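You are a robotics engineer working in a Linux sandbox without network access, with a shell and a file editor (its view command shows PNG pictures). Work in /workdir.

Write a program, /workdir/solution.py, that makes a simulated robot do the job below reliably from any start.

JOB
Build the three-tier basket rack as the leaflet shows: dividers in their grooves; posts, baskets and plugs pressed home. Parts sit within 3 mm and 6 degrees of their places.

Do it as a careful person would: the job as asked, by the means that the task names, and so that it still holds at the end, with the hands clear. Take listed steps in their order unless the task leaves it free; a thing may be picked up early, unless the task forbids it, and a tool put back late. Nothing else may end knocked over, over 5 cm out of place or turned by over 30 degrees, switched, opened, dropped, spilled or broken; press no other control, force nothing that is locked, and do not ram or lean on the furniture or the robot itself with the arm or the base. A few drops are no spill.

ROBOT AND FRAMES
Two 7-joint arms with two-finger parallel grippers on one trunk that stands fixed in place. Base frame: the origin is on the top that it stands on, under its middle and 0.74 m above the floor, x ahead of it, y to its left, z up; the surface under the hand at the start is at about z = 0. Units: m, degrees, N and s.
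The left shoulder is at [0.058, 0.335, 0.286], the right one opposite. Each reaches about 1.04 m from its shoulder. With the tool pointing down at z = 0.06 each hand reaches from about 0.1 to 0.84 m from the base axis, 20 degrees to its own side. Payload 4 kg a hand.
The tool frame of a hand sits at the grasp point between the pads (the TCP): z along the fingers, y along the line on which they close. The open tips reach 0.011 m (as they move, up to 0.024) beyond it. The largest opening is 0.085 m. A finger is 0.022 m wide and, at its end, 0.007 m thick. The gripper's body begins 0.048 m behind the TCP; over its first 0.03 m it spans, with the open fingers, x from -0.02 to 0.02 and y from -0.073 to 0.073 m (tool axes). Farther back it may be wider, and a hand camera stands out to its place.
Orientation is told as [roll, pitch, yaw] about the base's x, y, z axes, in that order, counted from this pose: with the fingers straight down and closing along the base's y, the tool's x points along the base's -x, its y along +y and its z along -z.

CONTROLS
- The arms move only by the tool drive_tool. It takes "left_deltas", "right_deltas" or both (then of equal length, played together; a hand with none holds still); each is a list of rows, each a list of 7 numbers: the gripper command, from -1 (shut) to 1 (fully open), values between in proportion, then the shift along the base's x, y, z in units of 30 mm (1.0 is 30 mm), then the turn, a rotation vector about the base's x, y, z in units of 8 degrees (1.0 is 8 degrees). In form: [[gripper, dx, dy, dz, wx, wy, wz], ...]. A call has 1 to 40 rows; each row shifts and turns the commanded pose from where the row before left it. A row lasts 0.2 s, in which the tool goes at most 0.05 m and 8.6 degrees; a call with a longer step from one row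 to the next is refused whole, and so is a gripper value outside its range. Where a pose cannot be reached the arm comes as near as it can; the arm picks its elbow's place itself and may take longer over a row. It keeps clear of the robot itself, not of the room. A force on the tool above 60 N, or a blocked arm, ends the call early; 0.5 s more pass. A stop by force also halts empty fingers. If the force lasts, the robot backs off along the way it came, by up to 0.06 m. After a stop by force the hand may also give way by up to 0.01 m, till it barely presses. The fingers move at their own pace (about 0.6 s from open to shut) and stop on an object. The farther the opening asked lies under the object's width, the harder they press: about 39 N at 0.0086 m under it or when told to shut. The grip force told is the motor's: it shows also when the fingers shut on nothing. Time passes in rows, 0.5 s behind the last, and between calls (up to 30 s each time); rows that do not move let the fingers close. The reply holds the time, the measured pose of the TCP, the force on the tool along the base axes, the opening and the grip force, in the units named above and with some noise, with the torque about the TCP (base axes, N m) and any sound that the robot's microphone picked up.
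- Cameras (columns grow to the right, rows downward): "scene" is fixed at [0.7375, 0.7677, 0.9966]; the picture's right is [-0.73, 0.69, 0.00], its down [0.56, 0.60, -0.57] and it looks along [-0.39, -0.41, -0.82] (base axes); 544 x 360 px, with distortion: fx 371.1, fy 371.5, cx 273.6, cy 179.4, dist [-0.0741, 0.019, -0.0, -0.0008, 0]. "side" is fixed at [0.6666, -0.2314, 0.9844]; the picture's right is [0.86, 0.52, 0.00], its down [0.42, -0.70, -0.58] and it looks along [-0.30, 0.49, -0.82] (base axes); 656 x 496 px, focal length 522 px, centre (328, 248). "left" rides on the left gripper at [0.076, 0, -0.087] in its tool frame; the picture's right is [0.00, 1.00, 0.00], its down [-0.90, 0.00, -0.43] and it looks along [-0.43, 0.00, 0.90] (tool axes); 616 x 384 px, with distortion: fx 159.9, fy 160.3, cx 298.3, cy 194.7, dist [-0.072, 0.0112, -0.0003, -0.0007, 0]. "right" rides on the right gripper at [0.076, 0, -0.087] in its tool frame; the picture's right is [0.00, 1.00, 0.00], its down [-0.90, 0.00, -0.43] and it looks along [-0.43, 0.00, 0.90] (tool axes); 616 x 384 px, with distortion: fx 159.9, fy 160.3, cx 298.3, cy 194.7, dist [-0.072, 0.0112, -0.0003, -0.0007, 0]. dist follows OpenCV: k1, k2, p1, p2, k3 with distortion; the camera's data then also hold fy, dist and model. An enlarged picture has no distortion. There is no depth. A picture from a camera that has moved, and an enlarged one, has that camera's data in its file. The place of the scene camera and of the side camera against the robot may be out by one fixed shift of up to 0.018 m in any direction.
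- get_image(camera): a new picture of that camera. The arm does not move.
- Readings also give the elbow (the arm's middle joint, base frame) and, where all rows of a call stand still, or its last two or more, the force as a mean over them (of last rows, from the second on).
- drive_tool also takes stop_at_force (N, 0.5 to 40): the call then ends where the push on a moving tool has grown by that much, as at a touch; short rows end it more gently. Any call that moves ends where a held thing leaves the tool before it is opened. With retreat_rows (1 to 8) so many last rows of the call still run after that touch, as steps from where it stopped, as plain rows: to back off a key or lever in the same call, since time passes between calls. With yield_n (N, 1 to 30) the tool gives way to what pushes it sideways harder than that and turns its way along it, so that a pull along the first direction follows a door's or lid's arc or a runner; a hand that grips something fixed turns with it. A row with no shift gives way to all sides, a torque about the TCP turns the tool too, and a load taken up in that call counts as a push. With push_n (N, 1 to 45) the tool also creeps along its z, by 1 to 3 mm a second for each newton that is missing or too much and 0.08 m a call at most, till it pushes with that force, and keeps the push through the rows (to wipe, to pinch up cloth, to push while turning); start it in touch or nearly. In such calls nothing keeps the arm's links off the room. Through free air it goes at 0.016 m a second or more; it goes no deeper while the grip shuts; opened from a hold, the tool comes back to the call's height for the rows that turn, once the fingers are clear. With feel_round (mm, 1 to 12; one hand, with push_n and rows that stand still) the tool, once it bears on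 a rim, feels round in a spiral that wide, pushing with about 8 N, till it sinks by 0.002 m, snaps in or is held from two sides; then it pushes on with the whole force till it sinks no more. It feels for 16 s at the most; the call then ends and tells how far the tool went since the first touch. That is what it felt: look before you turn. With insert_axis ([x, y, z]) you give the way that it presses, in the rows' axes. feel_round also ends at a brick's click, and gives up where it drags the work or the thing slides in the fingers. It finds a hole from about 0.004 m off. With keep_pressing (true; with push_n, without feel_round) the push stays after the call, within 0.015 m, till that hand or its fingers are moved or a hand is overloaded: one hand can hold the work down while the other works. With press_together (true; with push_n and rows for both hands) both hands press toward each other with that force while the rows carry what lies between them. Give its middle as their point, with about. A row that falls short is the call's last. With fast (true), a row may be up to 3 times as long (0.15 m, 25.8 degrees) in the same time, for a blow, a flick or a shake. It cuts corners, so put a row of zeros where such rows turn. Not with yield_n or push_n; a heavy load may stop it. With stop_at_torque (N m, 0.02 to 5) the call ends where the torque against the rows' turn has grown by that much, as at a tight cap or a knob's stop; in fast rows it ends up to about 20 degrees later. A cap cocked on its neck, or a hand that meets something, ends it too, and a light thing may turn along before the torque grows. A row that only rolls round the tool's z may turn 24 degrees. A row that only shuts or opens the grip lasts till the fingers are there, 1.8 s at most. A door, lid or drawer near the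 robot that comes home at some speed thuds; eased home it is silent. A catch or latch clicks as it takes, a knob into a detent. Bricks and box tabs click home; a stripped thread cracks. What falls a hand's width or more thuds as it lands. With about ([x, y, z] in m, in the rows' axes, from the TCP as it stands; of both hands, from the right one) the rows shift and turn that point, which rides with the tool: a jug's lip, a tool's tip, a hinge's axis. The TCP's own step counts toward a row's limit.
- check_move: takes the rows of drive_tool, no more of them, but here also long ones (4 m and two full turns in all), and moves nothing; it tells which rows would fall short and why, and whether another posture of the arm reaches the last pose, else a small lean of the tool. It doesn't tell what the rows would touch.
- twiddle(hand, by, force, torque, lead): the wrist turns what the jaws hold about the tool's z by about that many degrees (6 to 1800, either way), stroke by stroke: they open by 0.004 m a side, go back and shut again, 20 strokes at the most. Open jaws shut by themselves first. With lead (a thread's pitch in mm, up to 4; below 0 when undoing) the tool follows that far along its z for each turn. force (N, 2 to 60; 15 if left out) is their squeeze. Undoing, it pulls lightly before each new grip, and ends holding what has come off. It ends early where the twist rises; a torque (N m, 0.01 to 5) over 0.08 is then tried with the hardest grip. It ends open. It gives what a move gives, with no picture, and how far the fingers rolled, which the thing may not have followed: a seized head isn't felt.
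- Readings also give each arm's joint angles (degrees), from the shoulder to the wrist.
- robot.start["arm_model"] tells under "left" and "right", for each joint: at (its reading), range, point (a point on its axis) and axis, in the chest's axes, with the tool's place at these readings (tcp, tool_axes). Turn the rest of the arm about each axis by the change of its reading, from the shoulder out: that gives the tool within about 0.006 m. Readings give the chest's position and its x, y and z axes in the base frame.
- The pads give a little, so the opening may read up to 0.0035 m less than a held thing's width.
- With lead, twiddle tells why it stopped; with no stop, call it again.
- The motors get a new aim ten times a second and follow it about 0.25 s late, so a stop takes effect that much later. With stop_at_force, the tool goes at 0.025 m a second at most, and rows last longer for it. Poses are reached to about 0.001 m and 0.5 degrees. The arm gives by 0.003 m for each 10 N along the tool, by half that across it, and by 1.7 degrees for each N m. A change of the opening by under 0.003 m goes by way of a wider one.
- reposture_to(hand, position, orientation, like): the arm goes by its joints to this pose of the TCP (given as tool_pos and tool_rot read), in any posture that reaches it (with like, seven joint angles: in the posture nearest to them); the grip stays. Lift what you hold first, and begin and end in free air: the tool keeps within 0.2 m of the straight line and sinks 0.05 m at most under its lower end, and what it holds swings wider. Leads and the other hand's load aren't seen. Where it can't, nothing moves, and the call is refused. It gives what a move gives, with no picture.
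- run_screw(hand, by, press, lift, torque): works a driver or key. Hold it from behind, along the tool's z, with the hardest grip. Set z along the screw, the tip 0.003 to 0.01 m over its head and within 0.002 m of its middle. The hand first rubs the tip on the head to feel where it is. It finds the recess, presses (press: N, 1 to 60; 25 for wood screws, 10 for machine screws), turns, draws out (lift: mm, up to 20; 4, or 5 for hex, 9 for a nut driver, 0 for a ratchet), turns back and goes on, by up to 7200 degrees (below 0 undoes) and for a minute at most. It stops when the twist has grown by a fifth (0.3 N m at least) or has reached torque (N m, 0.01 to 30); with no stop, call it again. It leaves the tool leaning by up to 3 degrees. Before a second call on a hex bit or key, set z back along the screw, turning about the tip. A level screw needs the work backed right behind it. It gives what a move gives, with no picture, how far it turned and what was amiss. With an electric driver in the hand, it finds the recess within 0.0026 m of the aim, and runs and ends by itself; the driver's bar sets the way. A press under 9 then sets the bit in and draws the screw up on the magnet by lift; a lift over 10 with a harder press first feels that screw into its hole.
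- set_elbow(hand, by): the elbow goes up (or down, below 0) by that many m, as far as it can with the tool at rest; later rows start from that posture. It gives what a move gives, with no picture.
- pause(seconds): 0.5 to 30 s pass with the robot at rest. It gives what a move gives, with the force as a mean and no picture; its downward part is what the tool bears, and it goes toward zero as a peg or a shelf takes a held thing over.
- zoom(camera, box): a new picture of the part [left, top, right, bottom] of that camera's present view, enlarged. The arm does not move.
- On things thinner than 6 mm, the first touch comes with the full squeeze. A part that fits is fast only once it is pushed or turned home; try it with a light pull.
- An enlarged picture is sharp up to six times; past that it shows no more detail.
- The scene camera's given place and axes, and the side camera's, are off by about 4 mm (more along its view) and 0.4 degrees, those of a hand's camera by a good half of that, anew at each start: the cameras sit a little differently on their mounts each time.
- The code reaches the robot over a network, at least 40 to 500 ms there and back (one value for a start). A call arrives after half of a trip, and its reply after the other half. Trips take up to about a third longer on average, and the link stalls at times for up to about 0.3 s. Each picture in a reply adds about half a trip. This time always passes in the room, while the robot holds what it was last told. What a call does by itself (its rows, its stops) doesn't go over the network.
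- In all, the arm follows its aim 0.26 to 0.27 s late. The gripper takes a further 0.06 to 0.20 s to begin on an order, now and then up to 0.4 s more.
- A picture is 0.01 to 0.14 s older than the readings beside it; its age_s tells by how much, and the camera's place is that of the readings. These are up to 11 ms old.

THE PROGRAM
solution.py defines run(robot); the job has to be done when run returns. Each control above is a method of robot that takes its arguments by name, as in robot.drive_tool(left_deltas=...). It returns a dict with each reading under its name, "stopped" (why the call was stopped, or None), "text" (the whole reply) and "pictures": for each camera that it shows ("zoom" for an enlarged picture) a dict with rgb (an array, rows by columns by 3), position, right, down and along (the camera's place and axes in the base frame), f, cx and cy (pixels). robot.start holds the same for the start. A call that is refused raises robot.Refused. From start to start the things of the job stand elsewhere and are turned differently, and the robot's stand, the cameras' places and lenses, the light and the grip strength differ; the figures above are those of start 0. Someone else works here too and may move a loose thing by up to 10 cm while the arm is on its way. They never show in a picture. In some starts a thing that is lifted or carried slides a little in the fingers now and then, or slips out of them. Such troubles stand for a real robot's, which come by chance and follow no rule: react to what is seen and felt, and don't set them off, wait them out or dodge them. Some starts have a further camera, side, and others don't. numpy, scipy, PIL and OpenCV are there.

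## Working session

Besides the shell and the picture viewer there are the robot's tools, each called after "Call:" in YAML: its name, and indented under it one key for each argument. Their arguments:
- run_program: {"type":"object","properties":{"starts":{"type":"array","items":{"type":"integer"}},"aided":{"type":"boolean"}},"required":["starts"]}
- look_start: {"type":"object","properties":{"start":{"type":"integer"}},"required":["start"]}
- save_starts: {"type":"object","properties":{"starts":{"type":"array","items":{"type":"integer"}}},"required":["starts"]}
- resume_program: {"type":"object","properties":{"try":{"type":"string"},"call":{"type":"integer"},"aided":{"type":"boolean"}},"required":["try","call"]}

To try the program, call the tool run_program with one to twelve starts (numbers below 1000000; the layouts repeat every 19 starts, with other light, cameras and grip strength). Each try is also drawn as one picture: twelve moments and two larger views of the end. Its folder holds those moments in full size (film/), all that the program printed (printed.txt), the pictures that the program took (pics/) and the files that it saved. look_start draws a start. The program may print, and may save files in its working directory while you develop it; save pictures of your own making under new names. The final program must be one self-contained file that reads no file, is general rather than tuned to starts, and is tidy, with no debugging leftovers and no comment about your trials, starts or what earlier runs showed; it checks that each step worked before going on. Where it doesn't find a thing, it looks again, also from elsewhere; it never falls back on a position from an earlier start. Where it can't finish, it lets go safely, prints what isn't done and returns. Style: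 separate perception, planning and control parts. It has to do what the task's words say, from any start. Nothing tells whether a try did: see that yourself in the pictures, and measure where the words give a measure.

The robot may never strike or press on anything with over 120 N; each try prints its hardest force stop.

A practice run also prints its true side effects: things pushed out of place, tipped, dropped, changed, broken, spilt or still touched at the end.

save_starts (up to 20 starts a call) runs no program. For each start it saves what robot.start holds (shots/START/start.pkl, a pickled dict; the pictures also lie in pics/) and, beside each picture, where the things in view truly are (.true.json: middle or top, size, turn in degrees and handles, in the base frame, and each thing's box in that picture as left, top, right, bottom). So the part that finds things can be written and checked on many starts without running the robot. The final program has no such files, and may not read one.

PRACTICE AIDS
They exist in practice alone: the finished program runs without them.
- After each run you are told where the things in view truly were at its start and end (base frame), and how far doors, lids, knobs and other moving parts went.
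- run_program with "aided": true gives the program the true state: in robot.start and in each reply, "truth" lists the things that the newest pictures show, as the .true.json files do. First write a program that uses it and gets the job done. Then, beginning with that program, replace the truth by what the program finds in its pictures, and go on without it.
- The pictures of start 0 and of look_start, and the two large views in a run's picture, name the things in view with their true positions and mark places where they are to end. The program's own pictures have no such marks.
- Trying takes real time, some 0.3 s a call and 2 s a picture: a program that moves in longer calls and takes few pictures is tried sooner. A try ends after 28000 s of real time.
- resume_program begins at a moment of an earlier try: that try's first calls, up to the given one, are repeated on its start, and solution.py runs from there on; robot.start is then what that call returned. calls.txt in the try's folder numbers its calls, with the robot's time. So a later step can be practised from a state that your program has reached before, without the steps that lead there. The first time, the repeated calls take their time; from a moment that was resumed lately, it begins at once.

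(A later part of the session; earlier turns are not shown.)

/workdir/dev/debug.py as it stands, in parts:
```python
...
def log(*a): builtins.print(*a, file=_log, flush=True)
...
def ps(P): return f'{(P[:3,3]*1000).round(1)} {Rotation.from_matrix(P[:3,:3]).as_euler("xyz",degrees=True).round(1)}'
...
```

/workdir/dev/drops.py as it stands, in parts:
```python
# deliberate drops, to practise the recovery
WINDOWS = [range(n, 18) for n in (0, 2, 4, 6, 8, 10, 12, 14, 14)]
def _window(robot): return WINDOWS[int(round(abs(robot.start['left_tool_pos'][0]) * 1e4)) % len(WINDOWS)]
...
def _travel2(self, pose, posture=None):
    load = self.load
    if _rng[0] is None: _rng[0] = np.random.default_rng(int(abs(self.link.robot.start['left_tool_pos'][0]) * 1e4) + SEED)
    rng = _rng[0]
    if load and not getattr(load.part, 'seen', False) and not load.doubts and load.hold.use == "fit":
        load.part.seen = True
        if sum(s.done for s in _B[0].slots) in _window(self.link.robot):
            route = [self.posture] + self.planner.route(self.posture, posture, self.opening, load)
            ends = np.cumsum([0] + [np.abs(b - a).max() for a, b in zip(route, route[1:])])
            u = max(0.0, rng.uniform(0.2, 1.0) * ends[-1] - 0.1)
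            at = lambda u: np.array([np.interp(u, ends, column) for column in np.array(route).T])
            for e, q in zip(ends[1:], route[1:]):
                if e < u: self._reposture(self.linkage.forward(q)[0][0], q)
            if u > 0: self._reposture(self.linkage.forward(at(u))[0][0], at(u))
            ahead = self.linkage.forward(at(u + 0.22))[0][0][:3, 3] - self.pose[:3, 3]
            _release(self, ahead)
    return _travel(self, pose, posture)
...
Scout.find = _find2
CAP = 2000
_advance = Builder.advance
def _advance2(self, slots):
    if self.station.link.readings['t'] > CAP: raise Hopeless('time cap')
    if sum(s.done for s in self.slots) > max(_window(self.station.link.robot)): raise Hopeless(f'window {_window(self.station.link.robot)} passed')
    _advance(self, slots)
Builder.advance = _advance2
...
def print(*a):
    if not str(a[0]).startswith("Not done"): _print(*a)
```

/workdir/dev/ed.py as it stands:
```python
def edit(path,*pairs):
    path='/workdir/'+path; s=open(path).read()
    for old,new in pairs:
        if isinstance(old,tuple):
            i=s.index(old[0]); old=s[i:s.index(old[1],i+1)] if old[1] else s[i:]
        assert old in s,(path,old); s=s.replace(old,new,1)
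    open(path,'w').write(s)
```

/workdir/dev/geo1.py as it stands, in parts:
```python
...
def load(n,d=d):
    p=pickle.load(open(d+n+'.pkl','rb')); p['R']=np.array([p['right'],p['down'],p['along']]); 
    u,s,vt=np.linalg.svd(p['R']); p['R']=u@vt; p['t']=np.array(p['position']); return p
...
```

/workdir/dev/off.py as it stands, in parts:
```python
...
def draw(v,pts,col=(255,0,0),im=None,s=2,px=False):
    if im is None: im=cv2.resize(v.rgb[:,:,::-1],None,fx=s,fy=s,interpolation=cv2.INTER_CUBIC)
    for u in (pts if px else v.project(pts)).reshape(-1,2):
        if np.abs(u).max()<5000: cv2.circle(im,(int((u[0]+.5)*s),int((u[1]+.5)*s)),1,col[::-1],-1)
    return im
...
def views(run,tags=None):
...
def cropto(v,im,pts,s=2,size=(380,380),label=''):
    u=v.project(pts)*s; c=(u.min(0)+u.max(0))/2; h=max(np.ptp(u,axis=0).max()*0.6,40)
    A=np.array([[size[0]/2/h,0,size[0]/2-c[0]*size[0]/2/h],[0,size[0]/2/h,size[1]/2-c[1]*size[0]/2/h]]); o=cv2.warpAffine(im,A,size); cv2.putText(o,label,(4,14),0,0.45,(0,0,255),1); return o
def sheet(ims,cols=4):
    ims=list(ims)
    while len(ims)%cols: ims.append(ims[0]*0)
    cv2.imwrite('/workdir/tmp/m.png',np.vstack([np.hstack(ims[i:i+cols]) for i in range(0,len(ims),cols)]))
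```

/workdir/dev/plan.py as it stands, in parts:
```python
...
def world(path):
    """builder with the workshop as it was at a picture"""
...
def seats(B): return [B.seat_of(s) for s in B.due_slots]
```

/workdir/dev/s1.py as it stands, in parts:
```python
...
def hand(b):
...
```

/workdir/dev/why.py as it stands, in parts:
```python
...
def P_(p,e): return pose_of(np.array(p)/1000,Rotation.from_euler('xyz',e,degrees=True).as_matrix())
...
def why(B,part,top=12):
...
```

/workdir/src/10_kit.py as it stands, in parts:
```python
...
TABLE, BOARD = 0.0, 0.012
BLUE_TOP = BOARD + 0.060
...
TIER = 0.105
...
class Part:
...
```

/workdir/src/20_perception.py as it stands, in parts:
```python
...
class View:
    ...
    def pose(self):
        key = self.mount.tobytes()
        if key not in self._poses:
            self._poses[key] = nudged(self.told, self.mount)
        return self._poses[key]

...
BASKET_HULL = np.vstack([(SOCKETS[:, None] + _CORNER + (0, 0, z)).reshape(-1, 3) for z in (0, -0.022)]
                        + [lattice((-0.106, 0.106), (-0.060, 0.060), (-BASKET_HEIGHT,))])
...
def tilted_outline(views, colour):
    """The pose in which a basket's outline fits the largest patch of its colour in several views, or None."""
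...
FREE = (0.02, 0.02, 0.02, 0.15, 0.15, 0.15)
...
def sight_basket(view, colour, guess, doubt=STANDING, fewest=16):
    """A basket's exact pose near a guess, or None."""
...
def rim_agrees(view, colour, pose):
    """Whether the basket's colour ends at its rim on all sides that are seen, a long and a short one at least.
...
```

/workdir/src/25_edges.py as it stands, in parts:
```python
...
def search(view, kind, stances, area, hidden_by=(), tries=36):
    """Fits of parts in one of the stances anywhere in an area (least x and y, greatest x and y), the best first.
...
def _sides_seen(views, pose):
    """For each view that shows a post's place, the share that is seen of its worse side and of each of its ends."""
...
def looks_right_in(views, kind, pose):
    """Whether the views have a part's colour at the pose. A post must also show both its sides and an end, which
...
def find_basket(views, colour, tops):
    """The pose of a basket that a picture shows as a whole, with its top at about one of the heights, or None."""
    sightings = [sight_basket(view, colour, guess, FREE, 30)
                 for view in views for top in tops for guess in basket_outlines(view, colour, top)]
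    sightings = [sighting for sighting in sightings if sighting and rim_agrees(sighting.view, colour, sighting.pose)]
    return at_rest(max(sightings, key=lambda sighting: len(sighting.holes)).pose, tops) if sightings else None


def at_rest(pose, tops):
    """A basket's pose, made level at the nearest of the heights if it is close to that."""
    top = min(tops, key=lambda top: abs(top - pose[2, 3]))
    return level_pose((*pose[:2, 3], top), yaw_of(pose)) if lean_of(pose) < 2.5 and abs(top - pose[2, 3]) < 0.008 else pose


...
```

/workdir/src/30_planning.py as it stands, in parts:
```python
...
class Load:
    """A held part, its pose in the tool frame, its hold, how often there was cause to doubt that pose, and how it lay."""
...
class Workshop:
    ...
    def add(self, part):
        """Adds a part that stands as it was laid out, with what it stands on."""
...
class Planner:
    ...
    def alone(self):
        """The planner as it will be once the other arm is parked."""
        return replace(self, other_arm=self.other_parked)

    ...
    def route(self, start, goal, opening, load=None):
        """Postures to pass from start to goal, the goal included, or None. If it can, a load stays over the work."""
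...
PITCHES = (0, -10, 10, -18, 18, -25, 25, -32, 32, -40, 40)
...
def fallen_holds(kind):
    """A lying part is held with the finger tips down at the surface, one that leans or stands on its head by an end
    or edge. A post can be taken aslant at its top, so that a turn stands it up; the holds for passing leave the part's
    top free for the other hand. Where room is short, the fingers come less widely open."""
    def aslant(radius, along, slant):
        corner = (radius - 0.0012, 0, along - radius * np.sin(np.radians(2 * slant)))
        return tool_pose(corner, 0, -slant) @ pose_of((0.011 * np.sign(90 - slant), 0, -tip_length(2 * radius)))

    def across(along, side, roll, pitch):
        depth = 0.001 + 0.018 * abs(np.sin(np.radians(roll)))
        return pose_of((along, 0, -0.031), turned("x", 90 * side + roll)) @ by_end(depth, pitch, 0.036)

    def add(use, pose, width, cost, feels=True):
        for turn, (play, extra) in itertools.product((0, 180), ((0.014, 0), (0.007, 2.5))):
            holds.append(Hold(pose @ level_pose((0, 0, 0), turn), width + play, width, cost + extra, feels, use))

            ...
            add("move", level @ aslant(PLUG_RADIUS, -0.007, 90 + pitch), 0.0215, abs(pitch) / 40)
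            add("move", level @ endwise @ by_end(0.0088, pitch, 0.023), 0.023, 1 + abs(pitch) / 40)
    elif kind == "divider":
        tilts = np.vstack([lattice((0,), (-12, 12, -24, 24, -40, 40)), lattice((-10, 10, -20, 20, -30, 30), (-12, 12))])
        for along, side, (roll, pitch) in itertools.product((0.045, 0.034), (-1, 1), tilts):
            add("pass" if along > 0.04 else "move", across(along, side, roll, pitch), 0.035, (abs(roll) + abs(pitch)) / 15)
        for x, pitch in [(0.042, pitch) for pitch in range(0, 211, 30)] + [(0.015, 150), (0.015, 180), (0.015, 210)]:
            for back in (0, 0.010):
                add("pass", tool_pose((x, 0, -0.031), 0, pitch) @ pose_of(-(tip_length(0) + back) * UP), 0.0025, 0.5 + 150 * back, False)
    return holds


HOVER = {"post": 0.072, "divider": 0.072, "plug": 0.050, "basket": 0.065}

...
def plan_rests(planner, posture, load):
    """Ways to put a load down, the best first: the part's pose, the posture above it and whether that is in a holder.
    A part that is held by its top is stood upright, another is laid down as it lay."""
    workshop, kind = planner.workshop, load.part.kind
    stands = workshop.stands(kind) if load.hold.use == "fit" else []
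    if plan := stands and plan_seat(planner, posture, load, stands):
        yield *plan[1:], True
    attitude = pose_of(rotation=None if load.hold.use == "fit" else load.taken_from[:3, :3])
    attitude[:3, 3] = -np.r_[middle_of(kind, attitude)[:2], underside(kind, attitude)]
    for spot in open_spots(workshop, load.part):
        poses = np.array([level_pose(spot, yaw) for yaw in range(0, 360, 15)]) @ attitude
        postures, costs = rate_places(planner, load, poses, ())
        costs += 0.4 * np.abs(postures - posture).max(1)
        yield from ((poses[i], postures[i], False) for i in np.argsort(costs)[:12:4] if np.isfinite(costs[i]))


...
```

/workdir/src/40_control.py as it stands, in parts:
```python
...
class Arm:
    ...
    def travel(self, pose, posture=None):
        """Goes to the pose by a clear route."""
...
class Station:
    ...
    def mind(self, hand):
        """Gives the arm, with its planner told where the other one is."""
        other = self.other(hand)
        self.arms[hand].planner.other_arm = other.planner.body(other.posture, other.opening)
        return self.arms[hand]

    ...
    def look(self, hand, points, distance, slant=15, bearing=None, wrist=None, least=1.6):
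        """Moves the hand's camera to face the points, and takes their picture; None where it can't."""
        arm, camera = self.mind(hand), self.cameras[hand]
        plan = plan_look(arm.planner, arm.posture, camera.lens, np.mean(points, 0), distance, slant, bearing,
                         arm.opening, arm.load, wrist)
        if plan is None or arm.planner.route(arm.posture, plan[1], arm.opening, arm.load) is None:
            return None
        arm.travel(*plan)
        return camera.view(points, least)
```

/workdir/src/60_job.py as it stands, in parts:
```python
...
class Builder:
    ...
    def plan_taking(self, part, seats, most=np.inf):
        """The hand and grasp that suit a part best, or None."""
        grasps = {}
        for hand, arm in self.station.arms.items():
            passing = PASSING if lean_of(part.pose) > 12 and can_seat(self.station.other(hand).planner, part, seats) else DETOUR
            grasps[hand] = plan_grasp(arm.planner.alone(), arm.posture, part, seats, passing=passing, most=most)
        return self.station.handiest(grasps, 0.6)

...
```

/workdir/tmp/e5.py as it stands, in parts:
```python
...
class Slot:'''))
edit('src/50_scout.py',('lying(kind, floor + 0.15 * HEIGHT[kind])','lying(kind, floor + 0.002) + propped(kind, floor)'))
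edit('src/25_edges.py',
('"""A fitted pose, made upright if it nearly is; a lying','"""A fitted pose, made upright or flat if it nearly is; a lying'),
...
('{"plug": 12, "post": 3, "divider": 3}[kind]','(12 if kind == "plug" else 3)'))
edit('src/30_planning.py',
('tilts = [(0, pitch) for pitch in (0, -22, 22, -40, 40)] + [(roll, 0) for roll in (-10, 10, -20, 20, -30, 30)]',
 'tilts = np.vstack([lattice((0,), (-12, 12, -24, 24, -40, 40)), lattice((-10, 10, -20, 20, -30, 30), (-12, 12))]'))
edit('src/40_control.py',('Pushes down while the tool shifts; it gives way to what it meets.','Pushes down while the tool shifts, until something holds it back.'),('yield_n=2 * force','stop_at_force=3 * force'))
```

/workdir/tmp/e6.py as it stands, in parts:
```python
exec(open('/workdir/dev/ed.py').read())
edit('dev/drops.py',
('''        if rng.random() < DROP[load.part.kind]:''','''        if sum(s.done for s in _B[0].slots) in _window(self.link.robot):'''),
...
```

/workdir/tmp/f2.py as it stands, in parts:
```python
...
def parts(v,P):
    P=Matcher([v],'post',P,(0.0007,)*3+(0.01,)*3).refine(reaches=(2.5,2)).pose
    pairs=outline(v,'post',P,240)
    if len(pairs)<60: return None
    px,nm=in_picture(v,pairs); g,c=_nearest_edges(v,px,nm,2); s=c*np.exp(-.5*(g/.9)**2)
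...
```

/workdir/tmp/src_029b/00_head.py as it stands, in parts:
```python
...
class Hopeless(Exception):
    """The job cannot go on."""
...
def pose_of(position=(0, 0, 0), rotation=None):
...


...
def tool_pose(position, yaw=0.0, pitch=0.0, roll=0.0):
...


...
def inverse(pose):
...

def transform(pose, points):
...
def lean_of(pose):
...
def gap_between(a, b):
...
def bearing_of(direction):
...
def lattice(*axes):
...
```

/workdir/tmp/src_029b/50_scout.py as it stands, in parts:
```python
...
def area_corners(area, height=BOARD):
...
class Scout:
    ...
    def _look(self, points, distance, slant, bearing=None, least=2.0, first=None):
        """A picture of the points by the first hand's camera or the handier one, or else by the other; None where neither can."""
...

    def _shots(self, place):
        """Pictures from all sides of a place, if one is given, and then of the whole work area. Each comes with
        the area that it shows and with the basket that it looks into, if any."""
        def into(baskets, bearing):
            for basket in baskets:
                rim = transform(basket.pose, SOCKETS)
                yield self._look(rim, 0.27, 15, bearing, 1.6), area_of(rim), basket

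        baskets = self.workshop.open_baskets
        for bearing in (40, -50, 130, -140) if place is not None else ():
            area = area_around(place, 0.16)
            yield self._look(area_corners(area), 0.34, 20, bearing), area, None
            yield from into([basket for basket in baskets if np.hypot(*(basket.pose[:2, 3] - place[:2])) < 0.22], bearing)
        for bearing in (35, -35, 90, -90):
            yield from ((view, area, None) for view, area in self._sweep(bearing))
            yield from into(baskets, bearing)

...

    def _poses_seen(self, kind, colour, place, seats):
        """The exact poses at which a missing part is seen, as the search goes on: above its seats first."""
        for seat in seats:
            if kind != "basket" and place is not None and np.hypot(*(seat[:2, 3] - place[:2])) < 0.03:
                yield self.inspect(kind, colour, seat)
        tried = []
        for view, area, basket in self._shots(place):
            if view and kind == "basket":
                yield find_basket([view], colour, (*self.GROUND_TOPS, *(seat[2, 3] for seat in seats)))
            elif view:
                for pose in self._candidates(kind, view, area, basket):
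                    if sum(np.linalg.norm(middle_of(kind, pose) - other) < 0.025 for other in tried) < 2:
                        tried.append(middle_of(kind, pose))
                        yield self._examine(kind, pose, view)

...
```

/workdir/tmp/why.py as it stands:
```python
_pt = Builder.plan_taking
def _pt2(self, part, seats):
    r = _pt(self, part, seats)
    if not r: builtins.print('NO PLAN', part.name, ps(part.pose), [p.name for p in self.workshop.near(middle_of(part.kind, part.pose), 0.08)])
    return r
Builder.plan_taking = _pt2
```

```bash
cd /workdir; python - <<'E'
exec(open('/workdir/dev/ed.py').read())
edit('src/50_scout.py',
('''    def _shots(self, place):
        """Pictures from all sides of a place, if one is given, and then of the whole work area. Each comes with
        the area that it shows and with the basket that it looks into, if any."""
''','''    def _shots(self, kind, place):
        """Pictures from all sides of a place, if one is given, and then of the whole work area. Each comes with the area
        that it shows and with the basket that it looks into, if any. A lost basket may stand high on the rack."""
'''),
('''        baskets = self.workshop.open_baskets
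''','''        baskets, height = ([], BLUE_TOP + TIER) if kind == "basket" else (self.workshop.open_baskets, BOARD)
'''),
('''            yield self._look(area_corners(area), 0.34, 20, bearing), area, None
''','''            yield self._look(area_corners(area, min(height, place[2])), 0.34, 20, bearing), area, None
'''),
('''    def _poses_seen(self''','''    def _examine_basket(self, colour, views):
        """The exact pose of a basket that lies tilted, from pictures round it and one into it; or None."""
        guess = tilted_outline(views, colour)
        if guess is None or lean_of(guess) > 100:
            return None
        self.workshop.parts.append(Part("basket", guess))
        try:
            inside = self._look(transform(guess, BASKET_HULL), 0.28, min(lean_of(guess), 30), bearing_of(guess[:3, 2]), 1.6)
        finally:
            self.workshop.parts.pop()
        sightings = [sighting for view in filter(None, [*views, inside]) if (sighting := sight_basket(view, colour, guess, FREE, 30))]
        return surest([sighting for sighting in sightings if gap_between(sighting.pose, guess) < 0.007
                       or rim_agrees(sighting.view, colour, sighting.pose)], self.GROUND_TOPS)

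    def _poses_seen(self'''),
('''        tried = []
        for view, area, basket in self._shots(place):
            if view and kind == "basket":
                yield find_basket([view], colour, (*self.GROUND_TOPS, *(seat[2, 3] for seat in seats)))
''','''        tried, views = [], []
        for view, area, basket in self._shots(kind, place):
            if view and kind == "basket":
                yield find_basket([view], colour, (*self.GROUND_TOPS, *(seat[2, 3] for seat in seats)))
                views.append(view)
                if len(views) % 4 == 0:
                    yield self._examine_basket(colour, views)
'''))
edit('src/25_edges.py',
('''    sightings = [sighting for sighting in sightings if sighting and rim_agrees(sighting.view, colour, sighting.pose)]
    return at_rest(''','''    return surest([sighting for sighting in sightings if sighting and rim_agrees(sighting.view, colour, sighting.pose)], tops)


def surest(sightings, tops):
    return at_rest('''))
E
cat > tmp/tb2.py <<'E'
exec(open('/workdir/dev/why.py').read())
for f,p,e in (('030_start75/c0288',(220.2,249.5,159.7),(-20.64,41.28,81.42)),('030_start81/c0434',(205.2,234.7,152.6),(-51.63,-2.89,89.2)),('021_start38/c0223',(257.3,98.8,124.9),(-.37,55.23,-90.43))):
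    B=world('/workdir/runs/'+f); part=Part('basket',P_(p,e),'pink',examined=True); B.workshop.parts.append(part)
    g=B.plan_taking(part,seats(B)); print(f,g and (g[0],g[1].cost,g[1].hold.cost,g[1].hold.width,g[1].pose[:3,2],g[1].retreat))
    if not g: why(B,part,4)
E
OMP_NUM_THREADS=1 python tmp/tb2.py
```

```text
030_start75/c0288 ('left', np.float64(4.807177135502368), 0.0, 0.0245, array([-0.0432, -0.7096, -0.7033]), array([-0.0163,  0.0057,  0.0627]))
030_start81/c0434 None
-12.6 left 4 fit 0.044 0 z=[ 0.75  0.33 -0.57] slack -4 18.1 ('palm', 'post')
-12.6 left 4 fit 0.044 3.0 z=[ 0.75  0.33 -0.57] slack -4 18.1 ('palm', 'post')
-12.6 left 10 fit 0.044 0 z=[ 0.75  0.33 -0.57] slack -4 18.1 ('palm', 'post')
-12.6 left 10 fit 0.044 3.0 z=[ 0.75  0.33 -0.57] slack -4 18.1 ('palm', 'post')
021_start38/c0223 ('right', np.float64(2.2863025621388995), 0.0, 0.0245, array([-0.0003,  0.8215, -0.5703]), array([ 0.0002, -0.    ,  0.065 ]))
```

```bash
cd /workdir; cat > tmp/b2.py <<'E'
exec(open('/workdir/dev/why.py').read())
def L(p):
    p='/workdir/runs/'+p; raw=pickle.load(open(p+'.pkl','rb')); return load(p,{raw['camera']:raw['mount']})
ims=[]
for f,P,s in (('030_start75/c0290',P_((220.2,249.5,159.7),(-20.64,41.28,81.42)),1),('030_start75/c0294',P_((220.4,249.5,160),(-20.27,41.4,81.64)),1),('030_start81/c0436',P_((205.2,234.7,152.6),(-51.63,-2.89,89.2)),1),('030_start81/c0438',P_((205.2,234.7,152.6),(-51.63,-2.89,89.2)),-1)):
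    v=L(f); im=None; ys=np.linspace(-.04,.04,17)
    for x,z,c in ((.105,0,(0,255,0)),(.122,0,(0,255,0)),(.122,-.01,(255,255,0)),(.111,-.048,(0,255,255)),(.102,-.045,(0,0,255))): im=draw(v,transform(P,lattice((s*x,),ys,(z,))),c,im,3)
    ims.append(cropto(v,im,transform(P,lattice((s*.1,s*.12),(-.06,.06),(0,-.048))),3,(520,520)))
sheet(ims,2)
E
python tmp/b2.py
```

```text
(no output)
```

View /workdir/tmp/m.png

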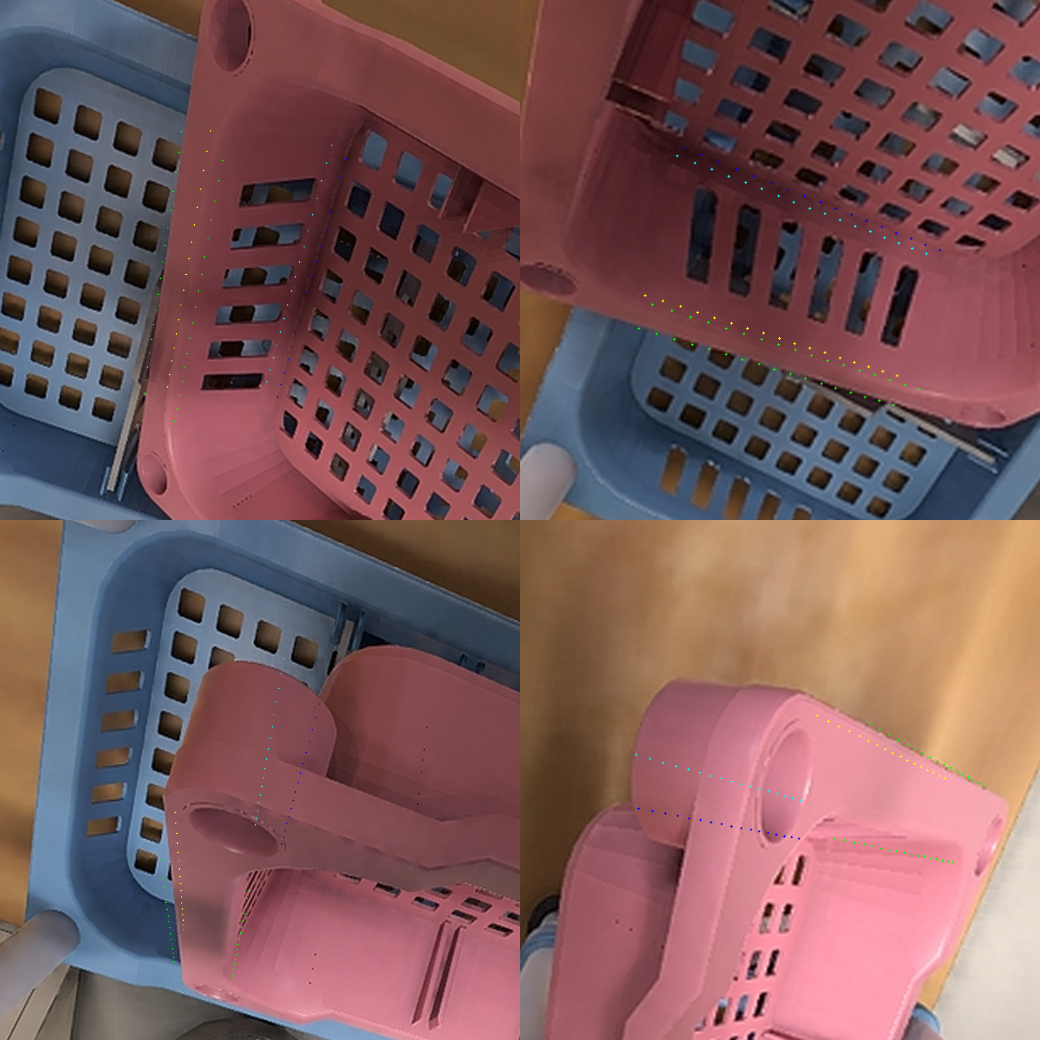

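```bash
cd /workdir; python - <<'E'
exec(open('/workdir/dev/ed.py').read())
edit('src/30_planning.py',
('''0.0025, 0.5 + 150 * back, False)
    return holds''','''0.0025, 0.5 + 150 * back, False)
    else:
        for aside, pitch in lattice((0, -0.02, 0.02), PITCHES):
            add("move", tool_pose((0.1125, aside, -0.004), 90, pitch), 0.0175, abs(pitch) / 25 + 50 * abs(aside), False)
    return holds'''),
('''    top free for the other hand. Where room is short, the fingers come less widely open."""''','''    top free for the other hand. A basket can be moved by its end. Where room is short, the fingers come less widely open."""'''),
('''rotation=None if load.hold.use == "fit" else''','''rotation=None if load.hold.use == "fit" or kind == "basket" else'''),
('''A part that is held by its top is stood upright''','''A basket or a part that is held by its top is stood upright'''))
E
cat >> tmp/tb2.py <<'E'
    if g and g[1].hold.use=='move':
        a=B.station.mind(g[0]); G=g[1]; ld=Load(part,inverse(G.hold.pose),G.hold,1,part.pose@G.turn)
        R=list(plan_rests(a.planner.alone(),G.posture,ld)); print([(ps(r[0]),bool(a.planner.alone().route(G.posture,r[1],.017,ld))) for r in R[:3]],len(R))
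E
OMP_NUM_THREADS=1 python tmp/tb2.py
cat > tmp/land.py <<'E'
import re,glob,numpy as np
for f in sorted(glob.glob('/workdir/runs/0[23][0129]_*/log.txt')):
    L=open(f).read().split('\n'); last=None; seen=set()
    for i,l in enumerate(L):
        if 'slipped from' in l:
            forced=any('@DROP' in x for x in L[i-6:i]); j=[k for k in range(i-7,i) if re.match(r'#\d+ t=',L[k])]
            m=[re.search(r'd=\[(.*?)\]',L[k]) for k in j]; d=[x[1] for x in m if x and x[1]!='0. 0. 0.']
            last=(l.split('the ')[-2].split()[0],'forced' if forced else 'NATURAL',re.search(r'-> (\[.*?\])',L[j[-1]])[1],d[-1:] )
        m=re.search(r'TRUE (.*?) \[(.*?)\]',l)
        if m and float(m[2].split(',')[2])<-0.1 and m[2][:8] not in seen: seen.add(m[2][:8]); print(f[14:25],m[1],m[2],last)
E
python tmp/land.py; for r in 021 022 029 030; do echo $r $(cat runs/${r}_*/log.txt | grep -o "the [a-z]* \(basket \)\?slipped" | sort | uniq -c | tr '\n' ' '); done
```

```text
030_start75/c0288 ('left', np.float64(4.807177135502368), 0.0, 0.0245, array([-0.0432, -0.7096, -0.7033]), array([-0.0163,  0.0057,  0.0627]))
030_start81/c0434 ('right', np.float64(16.673274303502186), np.float64(1.6), 0.0175, array([ 0.2023,  0.0466, -0.9782]), array([-0.    , -0.0033,  0.0649]))
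[('[216.7  20.6  60. ] [   0.    0. -120.]', True), ('[216.7 -59.4  60. ] [  0.   0. -90.]', True), ('[216.7 -59.4  60. ] [0. 0. 0.]', True)] 3
021_start38/c0223 ('right', np.float64(2.2863025621388995), 0.0, 0.0245, array([-0.0003,  0.8215, -0.5703]), array([ 0.0002, -0.    ,  0.065 ]))
021_start40 short post 0.872, 0.171, -0.732 ('post', 'forced', '[0.3969, 0.1237, 0.2852]', ['-14.9  51.7  26.6'])
021_start42 grey divider 0.919, 0.243, -0.739 ('divider', 'forced', '[0.2838, 0.2999, 0.1514]', ['-39.9 -40.7  -4.5'])
022_start60 domed plug 1.691, 0.077, -0.73 None
029_start66 grey divider 0.965, 0.191, -0.739 ('divider', 'forced', '[0.2973, 0.3457, 0.3725]', ['-34.4 -35.6  -2. '])
030_start76 grey divider 0.623, 0.494, -0.739 ('divider', 'forced', '[0.2873, 0.3345, 0.3708]', ['-62.2 -66.4  -3. '])
030_start85 short post 0.689, 0.084, -0.732 ('pink', 'forced', '[0.2636, 0.0538, 0.2354]', ['30.  42.3  2.7'])
021 18 the divider slipped 3 the pink basket slipped 1 the plug slipped 14 the post slipped
022 3 the divider slipped 2 the pink basket slipped 3 the plug slipped 4 the post slipped 1 the yellow basket slipped
029 13 the divider slipped 1 the pink basket slipped 7 the plug slipped 18 the post slipped 3 the yellow basket slipped
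030 13 the divider slipped 6 the pink basket slipped 10 the plug slipped 35 the post slipped 4 the yellow basket slipped
```

```bash
cd /workdir; cat > tmp/land2.py <<'E'
import re,glob,sys,numpy as np
for f in sorted(glob.glob('/workdir/runs/0[23][0129]_*/log.txt')):
    L=open(f).read().split('\n')
    for i,l in enumerate(L):
        if sys.argv[1]+' slipped from' in l:
            forced=any('@DROP' in x for x in L[i-6:i]); j=[k for k in range(i-7,i) if re.match(r'#\d+ t=',L[k])]
            m=[re.search(r'd=\[(.*?)\]',L[k]) for k in j]; d=[x[1] for x in m if x and x[1]!='0. 0. 0.']
            src=[re.search(r'\[(.*?)\]',x)[1] for x in L[:i] if '@choose_grasp' in x][-1]
            fd=next((x for x in L[i:] if '@find' in x),'')
            print(f[14:25],'f' if forced else 'N',src,'|',re.search(r'-> (\[.*?\])',L[j[-1]])[1],d[-1:] if forced else '',fd[12:60])
E
python tmp/land2.py plug
```

```text
021_start46 f 0.4267 0.1243 0.035  | [0.2422, 0.1268, 0.3145] ['-41.4  13.5  27.8']  [256.1   7.1  23.2] [  0.   90.  -95.4] (25.6s)
022_start51 N 0.4737 0.0344 0.0229 | [0.386, 0.3444, 0.3318]   [381.8 353.1  35.6] [ 0.   0.  -2.8] (6.5s)
022_start53 N 0.3427 0.2338 0.023  | [0.3483, 0.2336, 0.0911]   [346.3 235.5  35.8] [0.  0.  0.8] (5.4s)
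022_start53 N 0.3811 0.3761 0.035  | [0.2847, 0.4085, 0.359]   [453.7 482.   23.5] [-0.  89.9 33.5] (12.9s)
029_start62 f 0.2004 0.1462 0.0349 | [0.2859, 0.1866, 0.3604] [' 0.3 -0.  -0.1']  [283.8 189.7 304.1] [ 0.   0.  -0.5] (5.2s)
029_start67 f 0.4512 0.3163 0.035  | [0.2849, 0.1887, 0.3591] ['-24.5  -5.5  14.7']  [312.  213.3  23.1] [ 180.    86.7 -137.3] (11.
029_start67 f 0.4389 0.1882 0.035  | [0.3887, 0.1948, 0.3129] ['-39.    4.2  18.9']  [471.7  89.7   1.8] [179.9   1.8   0.8] (8.8s)
029_start67 f 0.4374 0.1074 0.035  | [0.3825, 0.1355, 0.2815] ['-31.4  16.2  37.8']  [364.8 170.2  27.5] [  0.   67.2 -54. ] (6.3s)
029_start68 f 0.4383 0.1054 0.035  | [0.2946, 0.182, 0.3514] ['-37.6  20.3  25.6']  [ 381.9 -105.8   27.7] [   0.    64.5 -136.5] (
029_start68 f 0.451  0.0147 0.0351 | [0.2335, 0.1085, 0.3214] ['-35.6  26.7  23.6']  [220.5 -48.2  26.4] [ 0.  70.8 73.2] (6.5s)
029_start68 f  0.451  -0.0549  0.035  | [0.1521, 0.4097, 0.3578] ['-0.1  0.1  0.1']  [151.3 410.1 304.5] [  0.    0.  -90.4] (5.9s)
030_start77 f 0.3165 0.2352 0.023  | [0.3633, 0.1627, 0.2876] ['  2.8 -29.   88.2']  [356.3 172.1  35.6] [0.  0.  2.6] (7.5s)
030_start77 f  0.3493 -0.1888  0.023  | [0.1514, 0.1872, 0.3583] ['-30.2  51.8   1.8']  [146.1  46.1  30.7] [  0.   23.3 157.7] (15.1s)
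030_start77 f 0.4155 0.4797 0.023  | [0.3547, 0.4424, 0.297] ['-36.2 -21.   47.1']  [411.4 476.3  28.6] [   0.    66.6 -162.8] (8.0
030_start77 f 0.4799 0.2323 0.023  | [0.1582, 0.4107, 0.3619] ['-52.4 -40.6 -42. ']  [173.7 551.2  15.9] [-179.2   -0.3    0.3] (13.
030_start80 f 0.3461 0.226  0.023  | [0.362, 0.1585, 0.307] [' -4.4 -25.7  69.7']  [362.6 164.8  35. ] [0. 0. 2.] (7.9s)
030_start80 f 0.3295 0.5064 0.023  | [0.3462, 0.5137, 0.1903] [' 4.9  3.1 61. ']  [320.5 520.1  27. ] [ -0.   69.1 160.1] (7.9s)
030_start80 f 0.3979 0.3139 0.035  | [0.2297, 0.0734, 0.3634] ['-63.5  16.6  43.4']  [215.8  16.   23. ] [ 0.  88.5 50.7] (7.9s)
030_start83 f 0.3501 0.2906 0.035  | [0.2889, 0.4141, 0.396] ['-37.3   9.5  47.9']  (46.5s)
030_start83 f 0.4481 0.1311 0.0351 | [0.2885, 0.4109, 0.3595] ['-70.1  33.   45.5']  (49.2s)
030_start83 f  0.4878 -0.1501  0.023  | [0.1551, 0.1932, 0.3598] ['-86.2  32.   14.1']  [193.4 197.3  24.8] [ 0.  79.4 92.8] (7.6s)
```

```bash
cd /workdir; n=$(grep -n "DROP yellow" runs/030_start74/log.txt | cut -d: -f1); awk -v n=$n 'NR>n && NR<n+100' runs/030_start74/log.txt | grep -v "repos\|zoom\|@best\|>>" | cut -c1-190 | head -52
```

```text
#742 t=1710.6 l drive g=0.06 d=[-11.6 -66.1 -15.8]  -> [0.3216, 0.3689, 0.3597] [0.1, 0.1, -90.4] F[-0.3, 0.5, -0.2] T[-0.01, 0.01, 0.0] w=0.0453 
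#743 t=1711.8 l drive g=-1.00 d=[0. 0. 0.]  -> [0.3216, 0.3691, 0.3596] [0.1, 0.1, -90.4] F[0.4, -0.1, 0.1] T[-0.02, 0.01, 0.0] w=0.0 
#744 t=1713.0 l drive g=0.05 d=[0. 0. 0.]  -> [0.3216, 0.3691, 0.3596] [0.1, 0.1, -90.4] F[0.6, 0.0, 0.2] T[-0.05, -0.01, 0.03] w=0.0448 
PRINT yellow basket on the pink basket: the yellow basket slipped from the fingers
      TRUE grey divider [0.22, 0.301, 0.157] yaw -91.0 tilt 0
      TRUE yellow basket [0.388, 0.49, 0.045] yaw 154.0 tilt 9
      TRUE domed plug [0.444, 0.367, 0.024] yaw 117.0 tilt 0
  @sight_basket yellow 92 [385.2 485.1  70. ] [-10.1   0.1 154.3] d=[-4.7  5.1 10. ] [-10.1   0.1   0.1] (0.1s)
  @sight_basket yellow 92 [385.1 485.2  70.1] [-10.1   0.1 154.3] d=[-1.   4.5 10.1] [-10.1   0.1   0.3] (0.0s)
  @sight_basket yellow 92 [385.2 485.2  70. ] [-10.1   0.1 154.3] d=[-2.5 -2.8 22. ] [-10.1   0.1   1.6] (0.0s)
  @sight_basket yellow 92 [385.1 485.1  70. ] [-10.1   0.1 154.3] d=[-6.3 -2.9 22. ] [-10.1   0.1   0.7] (0.1s)
  @rim_agrees True (0.0s)
  @rim_agrees True (0.0s)
  @rim_agrees True (0.0s)
  @rim_agrees True (0.0s)
  @find yellow basket [385.2 485.1  70. ] [-10.1   0.1 154.3] (0.4s)
  @choose_grasp ===== yellow basket [0.3852 0.4851 0.07  ] left hold 0.00 use=fit open=0.044 cost 0.79 (0.7s)
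  @sight_basket pink 58 [218.1 299.3 177.3] [  0.1  -0.  -90.5] d=[0.1 0.1 0. ] [ 0.   0.  -0.1] (0.0s)
  @measure_posts [0.8 1.4 0. ] [0.8 0.1 0. ] [ 0.6  0.  -0. ] [ 0.3 -0.4  0. ] (0.5s)
  @inspect divider off [1.7 0.5] (0.2s)
  @check_tier [ -0.3   0.6 105. ] [ 0.   0.  -0.2] (0.8s)
#755 t=1748.2 l drive g=0.05 d=[  4.9  10.2 -63.9] stop=6 -> [0.415, 0.5444, 0.0701] [-10.1, 0.0, 154.4] F[0.2, 0.3, 0.1] T[0.05, -0.04, 0.0] w=0.0448 
#757 t=1750.8 l drive g=-1.00 d=[0. 0. 0.]  -> [0.4145, 0.5454, 0.073] [-9.6, 0.1, 154.3] F[-0.3, -1.4, 2.6] T[-0.32, 0.16, -0.01] w=0.0248 
#758 t=1754.8 l drive g=-1.00 d=[ -4.9 -10.3  64. ] stop=12 -> [0.4088, 0.5356, 0.1366] [-10.2, 0.1, 154.3] F[-1.7, 1.1, -0.6] T[0.04, -0.02, 0.01] w=0.0241 
      TRUE yellow basket [0.219, 0.299, 0.319] yaw 89.0 tilt 1
  @sight_basket yellow 83 [219.6 298.6 343.2] [  1.3   0.  -90.7] d=[ 0.6  1.2 -3.6] [1. 0. 0.] (0.0s)
  @bring seat [218.5 299.6 282.3] [  0.1  -0.  -90.7] (0.5s)
#763 t=1764.7 l drive g=-1.00 d=[0. 0. 0.] push=3 -> [0.2828, 0.2991, 0.2863] [0.7, -0.1, 89.3] F[0.0, -0.2, -0.7] T[0.02, -0.08, -0.02] w=0.0241 
#764 t=1767.9 l drive g=-1.00 d=[0. 0. 0.] push=3 -> [0.2833, 0.2993, 0.2834] [1.3, -0.5, 89.4] F[0.8, -0.9, 3.4] T[0.31, 0.31, 0.05] w=0.0241 
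#765 t=1771.1 l drive g=-1.00 d=[0. 0. 0.] push=3 -> [0.2832, 0.2993, 0.2833] [1.2, -0.6, 89.4] F[-0.4, -0.8, 1.1] T[0.27, 0.26, 0.06] w=0.0241 
#766 t=1774.3 l drive g=-1.00 d=[-0.  0.  0.] push=3 -> [0.284, 0.2991, 0.2827] [1.5, -0.3, 89.3] F[0.7, -0.5, 1.7] T[0.26, 0.24, 0.04] w=0.0241 
      TRUE yellow basket [0.219, 0.3, 0.266] yaw 89.0 tilt 1
  @sight_basket yellow 83 [219.2 299.1 289.5] [ -0.2   0.8 -90.4] d=[ 0.5 -0.2 -0.1] [0.2 0.5 0.2] (0.0s)
  @entered basket False at [ 0.7 -0.5  7.2]
#768 t=1775.7 l drive g=-1.00 d=[ 0.   0.  10.3] stop=8 -> [0.284, 0.299, 0.2924] [1.1, 0.0, 89.4] F[0.1, -0.2, 0.1] T[-0.02, -0.04, 0.0] w=0.0241 
#769 t=1777.3 l drive g=-1.00 d=[ 0.  0. 48.]  -> [0.2839, 0.2982, 0.3403] [1.1, -0.1, 89.3] F[-0.1, -0.1, 0.4] T[0.01, -0.05, 0.0] w=0.0241 
PRINT yellow basket on the pink basket: the yellow basket did not go in
      TRUE yellow basket [0.218, 0.301, 0.323] yaw 89.0 tilt 0
  @sight_basket yellow 84 [218.5 300.4 347.4] [  0.3  -0.2 -90.9] d=[-0.3  0.1  0. ] [ 0.  -0.  -0.1] (0.0s)
  @bring seat [218.5 299.6 282.3] [  0.1  -0.  -90.7] (0.1s)
#773 t=1781.5 l drive g=-1.00 d=[0. 0. 0.] push=3 -> [0.2829, 0.2991, 0.2864] [1.1, 0.6, 88.9] F[-1.0, 0.4, -0.6] T[-0.01, -0.02, -0.01] w=0.0241 
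#774 t=1784.7 l drive g=-1.00 d=[0. 0. 0.] push=3 -> [0.2837, 0.2993, 0.2837] [1.6, 0.2, 88.9] F[1.1, 0.2, 1.7] T[0.3, 0.3, 0.04] w=0.0241 
#775 t=1787.9 l drive g=-1.00 d=[0. 0. 0.] push=3 -> [0.2841, 0.2988, 0.2832] [1.6, 0.1, 89.0] F[-1.0, -0.3, 1.4] T[0.27, 0.27, 0.02] w=0.0241 
#776 t=1791.1 l drive g=-1.00 d=[-0.  0.  0.] push=3 -> [0.2841, 0.2989, 0.2826] [1.7, 0.0, 89.0] F[0.5, -0.1, 2.9] T[0.29, 0.28, 0.05] w=0.0241 
  @sight_basket yellow 82 [219.1 299.4 289.8] [ -0.4   0.6 -90.8] d=[ 0.1 -0.2  0.1] [0.1 0.1 0.1] (0.0s)
  @entered basket False at [ 0.7 -0.2  7.5]
#778 t=1792.5 l drive g=-1.00 d=[ 0.   0.  10.2] stop=8 -> [0.2835, 0.2989, 0.2923] [1.0, 0.5, 89.0] F[0.0, -0.5, -0.6] T[0.0, -0.05, 0.01] w=0.0241 
#779 t=1794.1 l drive g=-1.00 d=[ 0.  0. 48.]  -> [0.2837, 0.2998, 0.3398] [1.0, 0.6, 89.1] F[0.5, 0.3, -0.3] T[0.02, -0.03, 0.02] w=0.0241 
PRINT yellow basket on the pink basket: the yellow basket did not go in
#783 t=1807.4 l drive g=-1.00 d=[  0.   0. -73.] stop=3 -> [0.2186, -0.0059, 0.0542] [1.2, 0.6, -0.4] F[0.2, -0.1, 0.0] T[-0.07, 0.02, -0.04] w=0.0241 STOP:stopped in row 19 (left hand): the
#784 t=1808.4 l drive g=0.05 d=[0. 0. 0.]  -> [0.2187, -0.0059, 0.0542] [1.2, 0.6, -0.4] F[-0.2, -0.2, -0.4] T[-0.01, -0.03, -0.03] w=0.0444 
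#785 t=1810.4 l drive g=0.05 d=[ 0.  0. 65.]  -> [0.219, -0.0055, 0.1185] [1.2, 0.5, -0.4] F[-0.3, -0.5, -0.3] T[-0.01, 0.0, -0.02] w=0.0444 
```

```bash
cd /workdir; for s in 74 76 80; do n=$(grep -n "DROP yellow" runs/030_start$s/log.txt | cut -d: -f1); awk -v n=$n 'NR>n-25 && NR<n+220' runs/030_start$s/log.txt | grep "@measure_posts\|@entered basket\|@press\|@inspect basket\|TRUE short\|heard" | cut -c1-120 | head -16; echo; done; grep -h "@entered basket" runs/0[23][029]*/log.txt | awk '{print $3}' | sort | uniq -c;  grep  "@entered basket False" runs/0[23][029]*/log.txt | cut -c6-80
```

```text
      TRUE short post [0.154, 0.411, 0.218] yaw 172.0 tilt 1
  @measure_posts [ 2.4 -1.1 -0. ] [ 0.8 -0.9  0. ] [ 1.1  0.  -0. ] [-0.2 -0.2  0. ] (0.5s)
  @measure_posts [0.8 1.4 0. ] [0.8 0.1 0. ] [ 0.6  0.  -0. ] [ 0.3 -0.4  0. ] (0.5s)
  @entered basket False at [ 0.7 -0.5  7.2]
  @entered basket False at [ 0.7 -0.2  7.5]
  @measure_posts [0.1 0.5 0. ] [ 1.3 -0.   0. ] [ 0.3 -0.  -0. ] [ 0.4 -0.3  0. ] (0.5s)
  @entered basket True at [ 0.9 -0.4  0.7]
  @inspect basket off [0.9 2.4] (0.1s)
      >> heard: snap
  @press height -0.9 (0.1s)
  @inspect basket off [0.6 1.9] (0.1s)

      TRUE short post [0.152, 0.41, 0.218] yaw -124.0 tilt 1
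  @measure_posts [-0.3 -0.3 -0. ] [1.3 1.8 0. ] [ 1.  -0.5 -0. ] [ 0.7 -1.5  0. ] (0.5s)
      TRUE short post [0.287, 0.409, 0.218] yaw 110.0 tilt 3
  @measure_posts [-1.5  1.4  0. ] [ 3.4 -0.4  0. ] [ 0.6 -1.2  0. ] [ 0.7 -1.4  0. ] (0.6s)
  @entered basket False at [1.  0.1 7.5]
      TRUE short post [0.286, 0.409, 0.218] yaw 109.0 tilt 1
      TRUE short post [0.153, 0.189, 0.218] yaw 90.0 tilt 1
  @entered basket False at [ 1.5 -0.6  7.9]
  @measure_posts [ 0.2 -0.2 -0. ] [ 3.1 -1.1  0. ] [ 1.3 -1.5  0. ] [ 0.9 -1.8  0. ] (0.5s)
  @entered basket True at [ 0.3 -0.4  0.8]
  @inspect basket off [0.6 2.9] (0.1s)
      >> heard: snap
  @press height -0.5 (0.1s)
  @inspect basket off [0.5 2.2] (0.1s)
      >> heard: thud
      >> heard: thud

      TRUE short post [0.153, 0.411, 0.218] yaw 147.0 tilt 0
      TRUE short post [0.152, 0.191, 0.218] yaw 134.0 tilt 0
  @measure_posts [1.  1.1 0. ] [1.3 0.2 0. ] [-0.   0.1 -0. ] [-0.1 -0.9  0. ] (0.5s)
      TRUE short post [0.149, 0.407, 0.219] yaw 147.0 tilt 5
      TRUE short post [0.287, 0.413, 0.219] yaw 115.0 tilt 5
      TRUE short post [0.283, 0.19, 0.218] yaw 134.0 tilt 0
      TRUE short post [0.151, 0.411, 0.113] yaw 105.0 tilt 0
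      TRUE short post [0.151, 0.191, 0.113] yaw 134.0 tilt 0
      TRUE short post [0.283, 0.41, 0.113] yaw -165.0 tilt 0
      TRUE short post [0.151, 0.407, 0.219] yaw 147.0 tilt 5
      TRUE short post [0.291, 0.407, 0.219] yaw 116.0 tilt 8
      TRUE short post [0.147, 0.409, 0.219] yaw 148.0 tilt 5
      TRUE short post [0.287, 0.409, 0.22] yaw 117.0 tilt 4
      TRUE short post [0.151, 0.411, 0.219] yaw 148.0 tilt 2
      TRUE short post [0.285, 0.411, 0.22] yaw 116.0 tilt 1
      TRUE short post [0.284, 0.191, 0.219] yaw 133.0 tilt 0

     11 False
     46 True
022_start50/log.txt:  @entered basket False at [ 0.1 -0.3  2.9]
022_start50/log.txt:  @entered basket False at [0.9 1.  3.6]
022_start51/log.txt:  @entered basket False at [-0.2 -0.8  3. ]
030_start74/log.txt:  @entered basket False at [ 0.7 -0.5  7.2]
030_start74/log.txt:  @entered basket False at [ 0.7 -0.2  7.5]
030_start76/log.txt:  @entered basket False at [1.  0.1 7.5]
030_start76/log.txt:  @entered basket False at [ 1.5 -0.6  7.9]
030_start79/log.txt:  @entered basket False at [-0.   0.1  4.9]
030_start80/log.txt:  @entered basket False at [1.4 0.5 6.1]
030_start80/log.txt:  @entered basket False at [1.3 0.1 5.8]
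030_start80/log.txt:  @entered basket False at [ 0.6 -0.2  8.2]
```

```bash
cd /workdir; python - <<'E'
exec(open('/workdir/dev/ed.py').read())
edit('src/40_control.py',('''        arm.travel(*plan)
        return camera.view(points, least)''','''        try:
            arm.travel(*plan)
        except Refusal:
            return None
        return camera.view(points, least)'''))
edit('dev/drops.py',("WINDOWS = [range(n, 18) for n in (0, 2, 4, 6, 8, 10, 12, 14, 14)]","WINDOWS = [(6,), (6,), (12,), (4,), (5,), (10,), (3,)]"),
("rng.uniform(0.2, 1.0)","rng.uniform(0.75, 0.95)"),("CAP = 2000","CAP = 1350"),
("""    if sum(s.done for s in self.slots) > max(_window(self.station.link.robot)): raise Hopeless(f'window {_window(self.station.link.robot)} passed')
""",""))
E
cat > tmp/ins.py <<'E'
exec(open('/workdir/dev/off.py').read())
import re
out=[]
for f in sorted(glob.glob('/workdir/runs/0[23][0129]_*/log.txt')):
    L=open(f).read().split('\n'); d=os.path.dirname(f)
    for i,l in enumerate(L):
        if l.endswith(' inspect') and ' zoom ' in l:
            m=re.search(r'@best post ([\d.]+) \[(.*?)\] \[(.*?)\]',next(x for x in L[i:] if '@' in x))
            if not m: continue
            P=pose_of(np.array(m[2].split(),float)/1000,Rotation.from_euler('xyz',np.array(m[3].split(),float),degrees=True).as_matrix())
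            p=f"{d}/c{int(re.match(r'#(\d+)',l)[1]):04d}"; raw=pickle.load(open(p+'.pkl','rb')); v=load(p,{raw['camera']:raw['mount']})
            print(d[-11:],m[1],np.round(list(_sides_seen([v],P)),2),looks_right_in([v],'post',P))
E
OMP_NUM_THREADS=1 python tmp/ins.py | head -24 & OMP_NUM_THREADS=1 python -u dev/fake.py 0,4,12 2>&1 | tail -8 | cut -c1-250; wait
```

```text
021_start38 0.68 [[0.73 0.7  0.4 ]] True
021_start40 0.69 [[0.65 0.7  0.61]] True
021_start46 0.74 [[0.78 0.61 0.72]] True
022_start51 0.74 [[0.65 0.77 0.48]] True
022_start52 0.65 [[0.5  0.75 0.42]] True
022_start52 0.64 [[0.44 0.8  0.4 ]] True
022_start52 0.64 [[0.46 0.76 0.37]] True
022_start52 0.62 [[0.39 0.78 0.41]] True
022_start52 0.63 [[0.42 0.73 0.43]] True
022_start52 0.66 [[0.54 0.78 0.34]] True
022_start52 0.65 [[0.51 0.78 0.42]] True
022_start52 0.67 [[0.51 0.76 0.49]] True
022_start52 0.66 [[0.51 0.77 0.37]] True
022_start57 0.67 [[0.59 0.61 0.55]] True
022_start57 0.76 [[0.71 0.79 0.46]] True
022_start59 0.85 [[0.85 0.93 0.65]] True
022_start59 0.85 [[0.87 0.92 0.57]] True
022_start59 0.80 [[0.81 0.87 0.56]] True
022_start59 0.81 [[0.85 0.87 0.51]] True
029_start63 0.10 [[0.07 0.   0.04]] False
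029_start64 0.74 [[0.74 0.81 0.56]] True
029_start64 0.21 [[0.04 0.02 0.24]] False
029_start68 0.63 [[0.61 0.7  0.52]] True
029_start68 0.72 [[0.73 0.68 0.51]] True
The rack is built.
0 l2.7 l3.0 l1.4 l1.6 l2.3 l2.7 l1.5 l2.1 l1.4 l1.5 l1.6 l2.0 l0.9 l1.3 l3.1 l0.9 l0.7 l2.1 sim 686 wall 19 pics 34 far 0.49
The rack is built.
4 l2.7 l3.0 l1.4 l1.6 l2.3 l2.7 l1.6 l2.1 l1.4 l1.5 l1.6 l1.9 l0.9 l1.3 l3.1 l2.2 l0.7 l2.1 sim 684 wall 19 pics 34 far 0.49
The rack is built.
12 l1.9 l2.1 l1.3 l1.5 l1.9 l2.4 l1.1 l1.5 l1.4 l1.6 l1.7 l1.8 l1.1 l1.5 l2.9 l2.2 l2.7 l1.2 sim 681 wall 22 pics 34 far 0.50
```

```bash
cd /workdir; cp -r src tmp/src_031; dev/build dev/drops.py
```

```text
2788 solution.py
```

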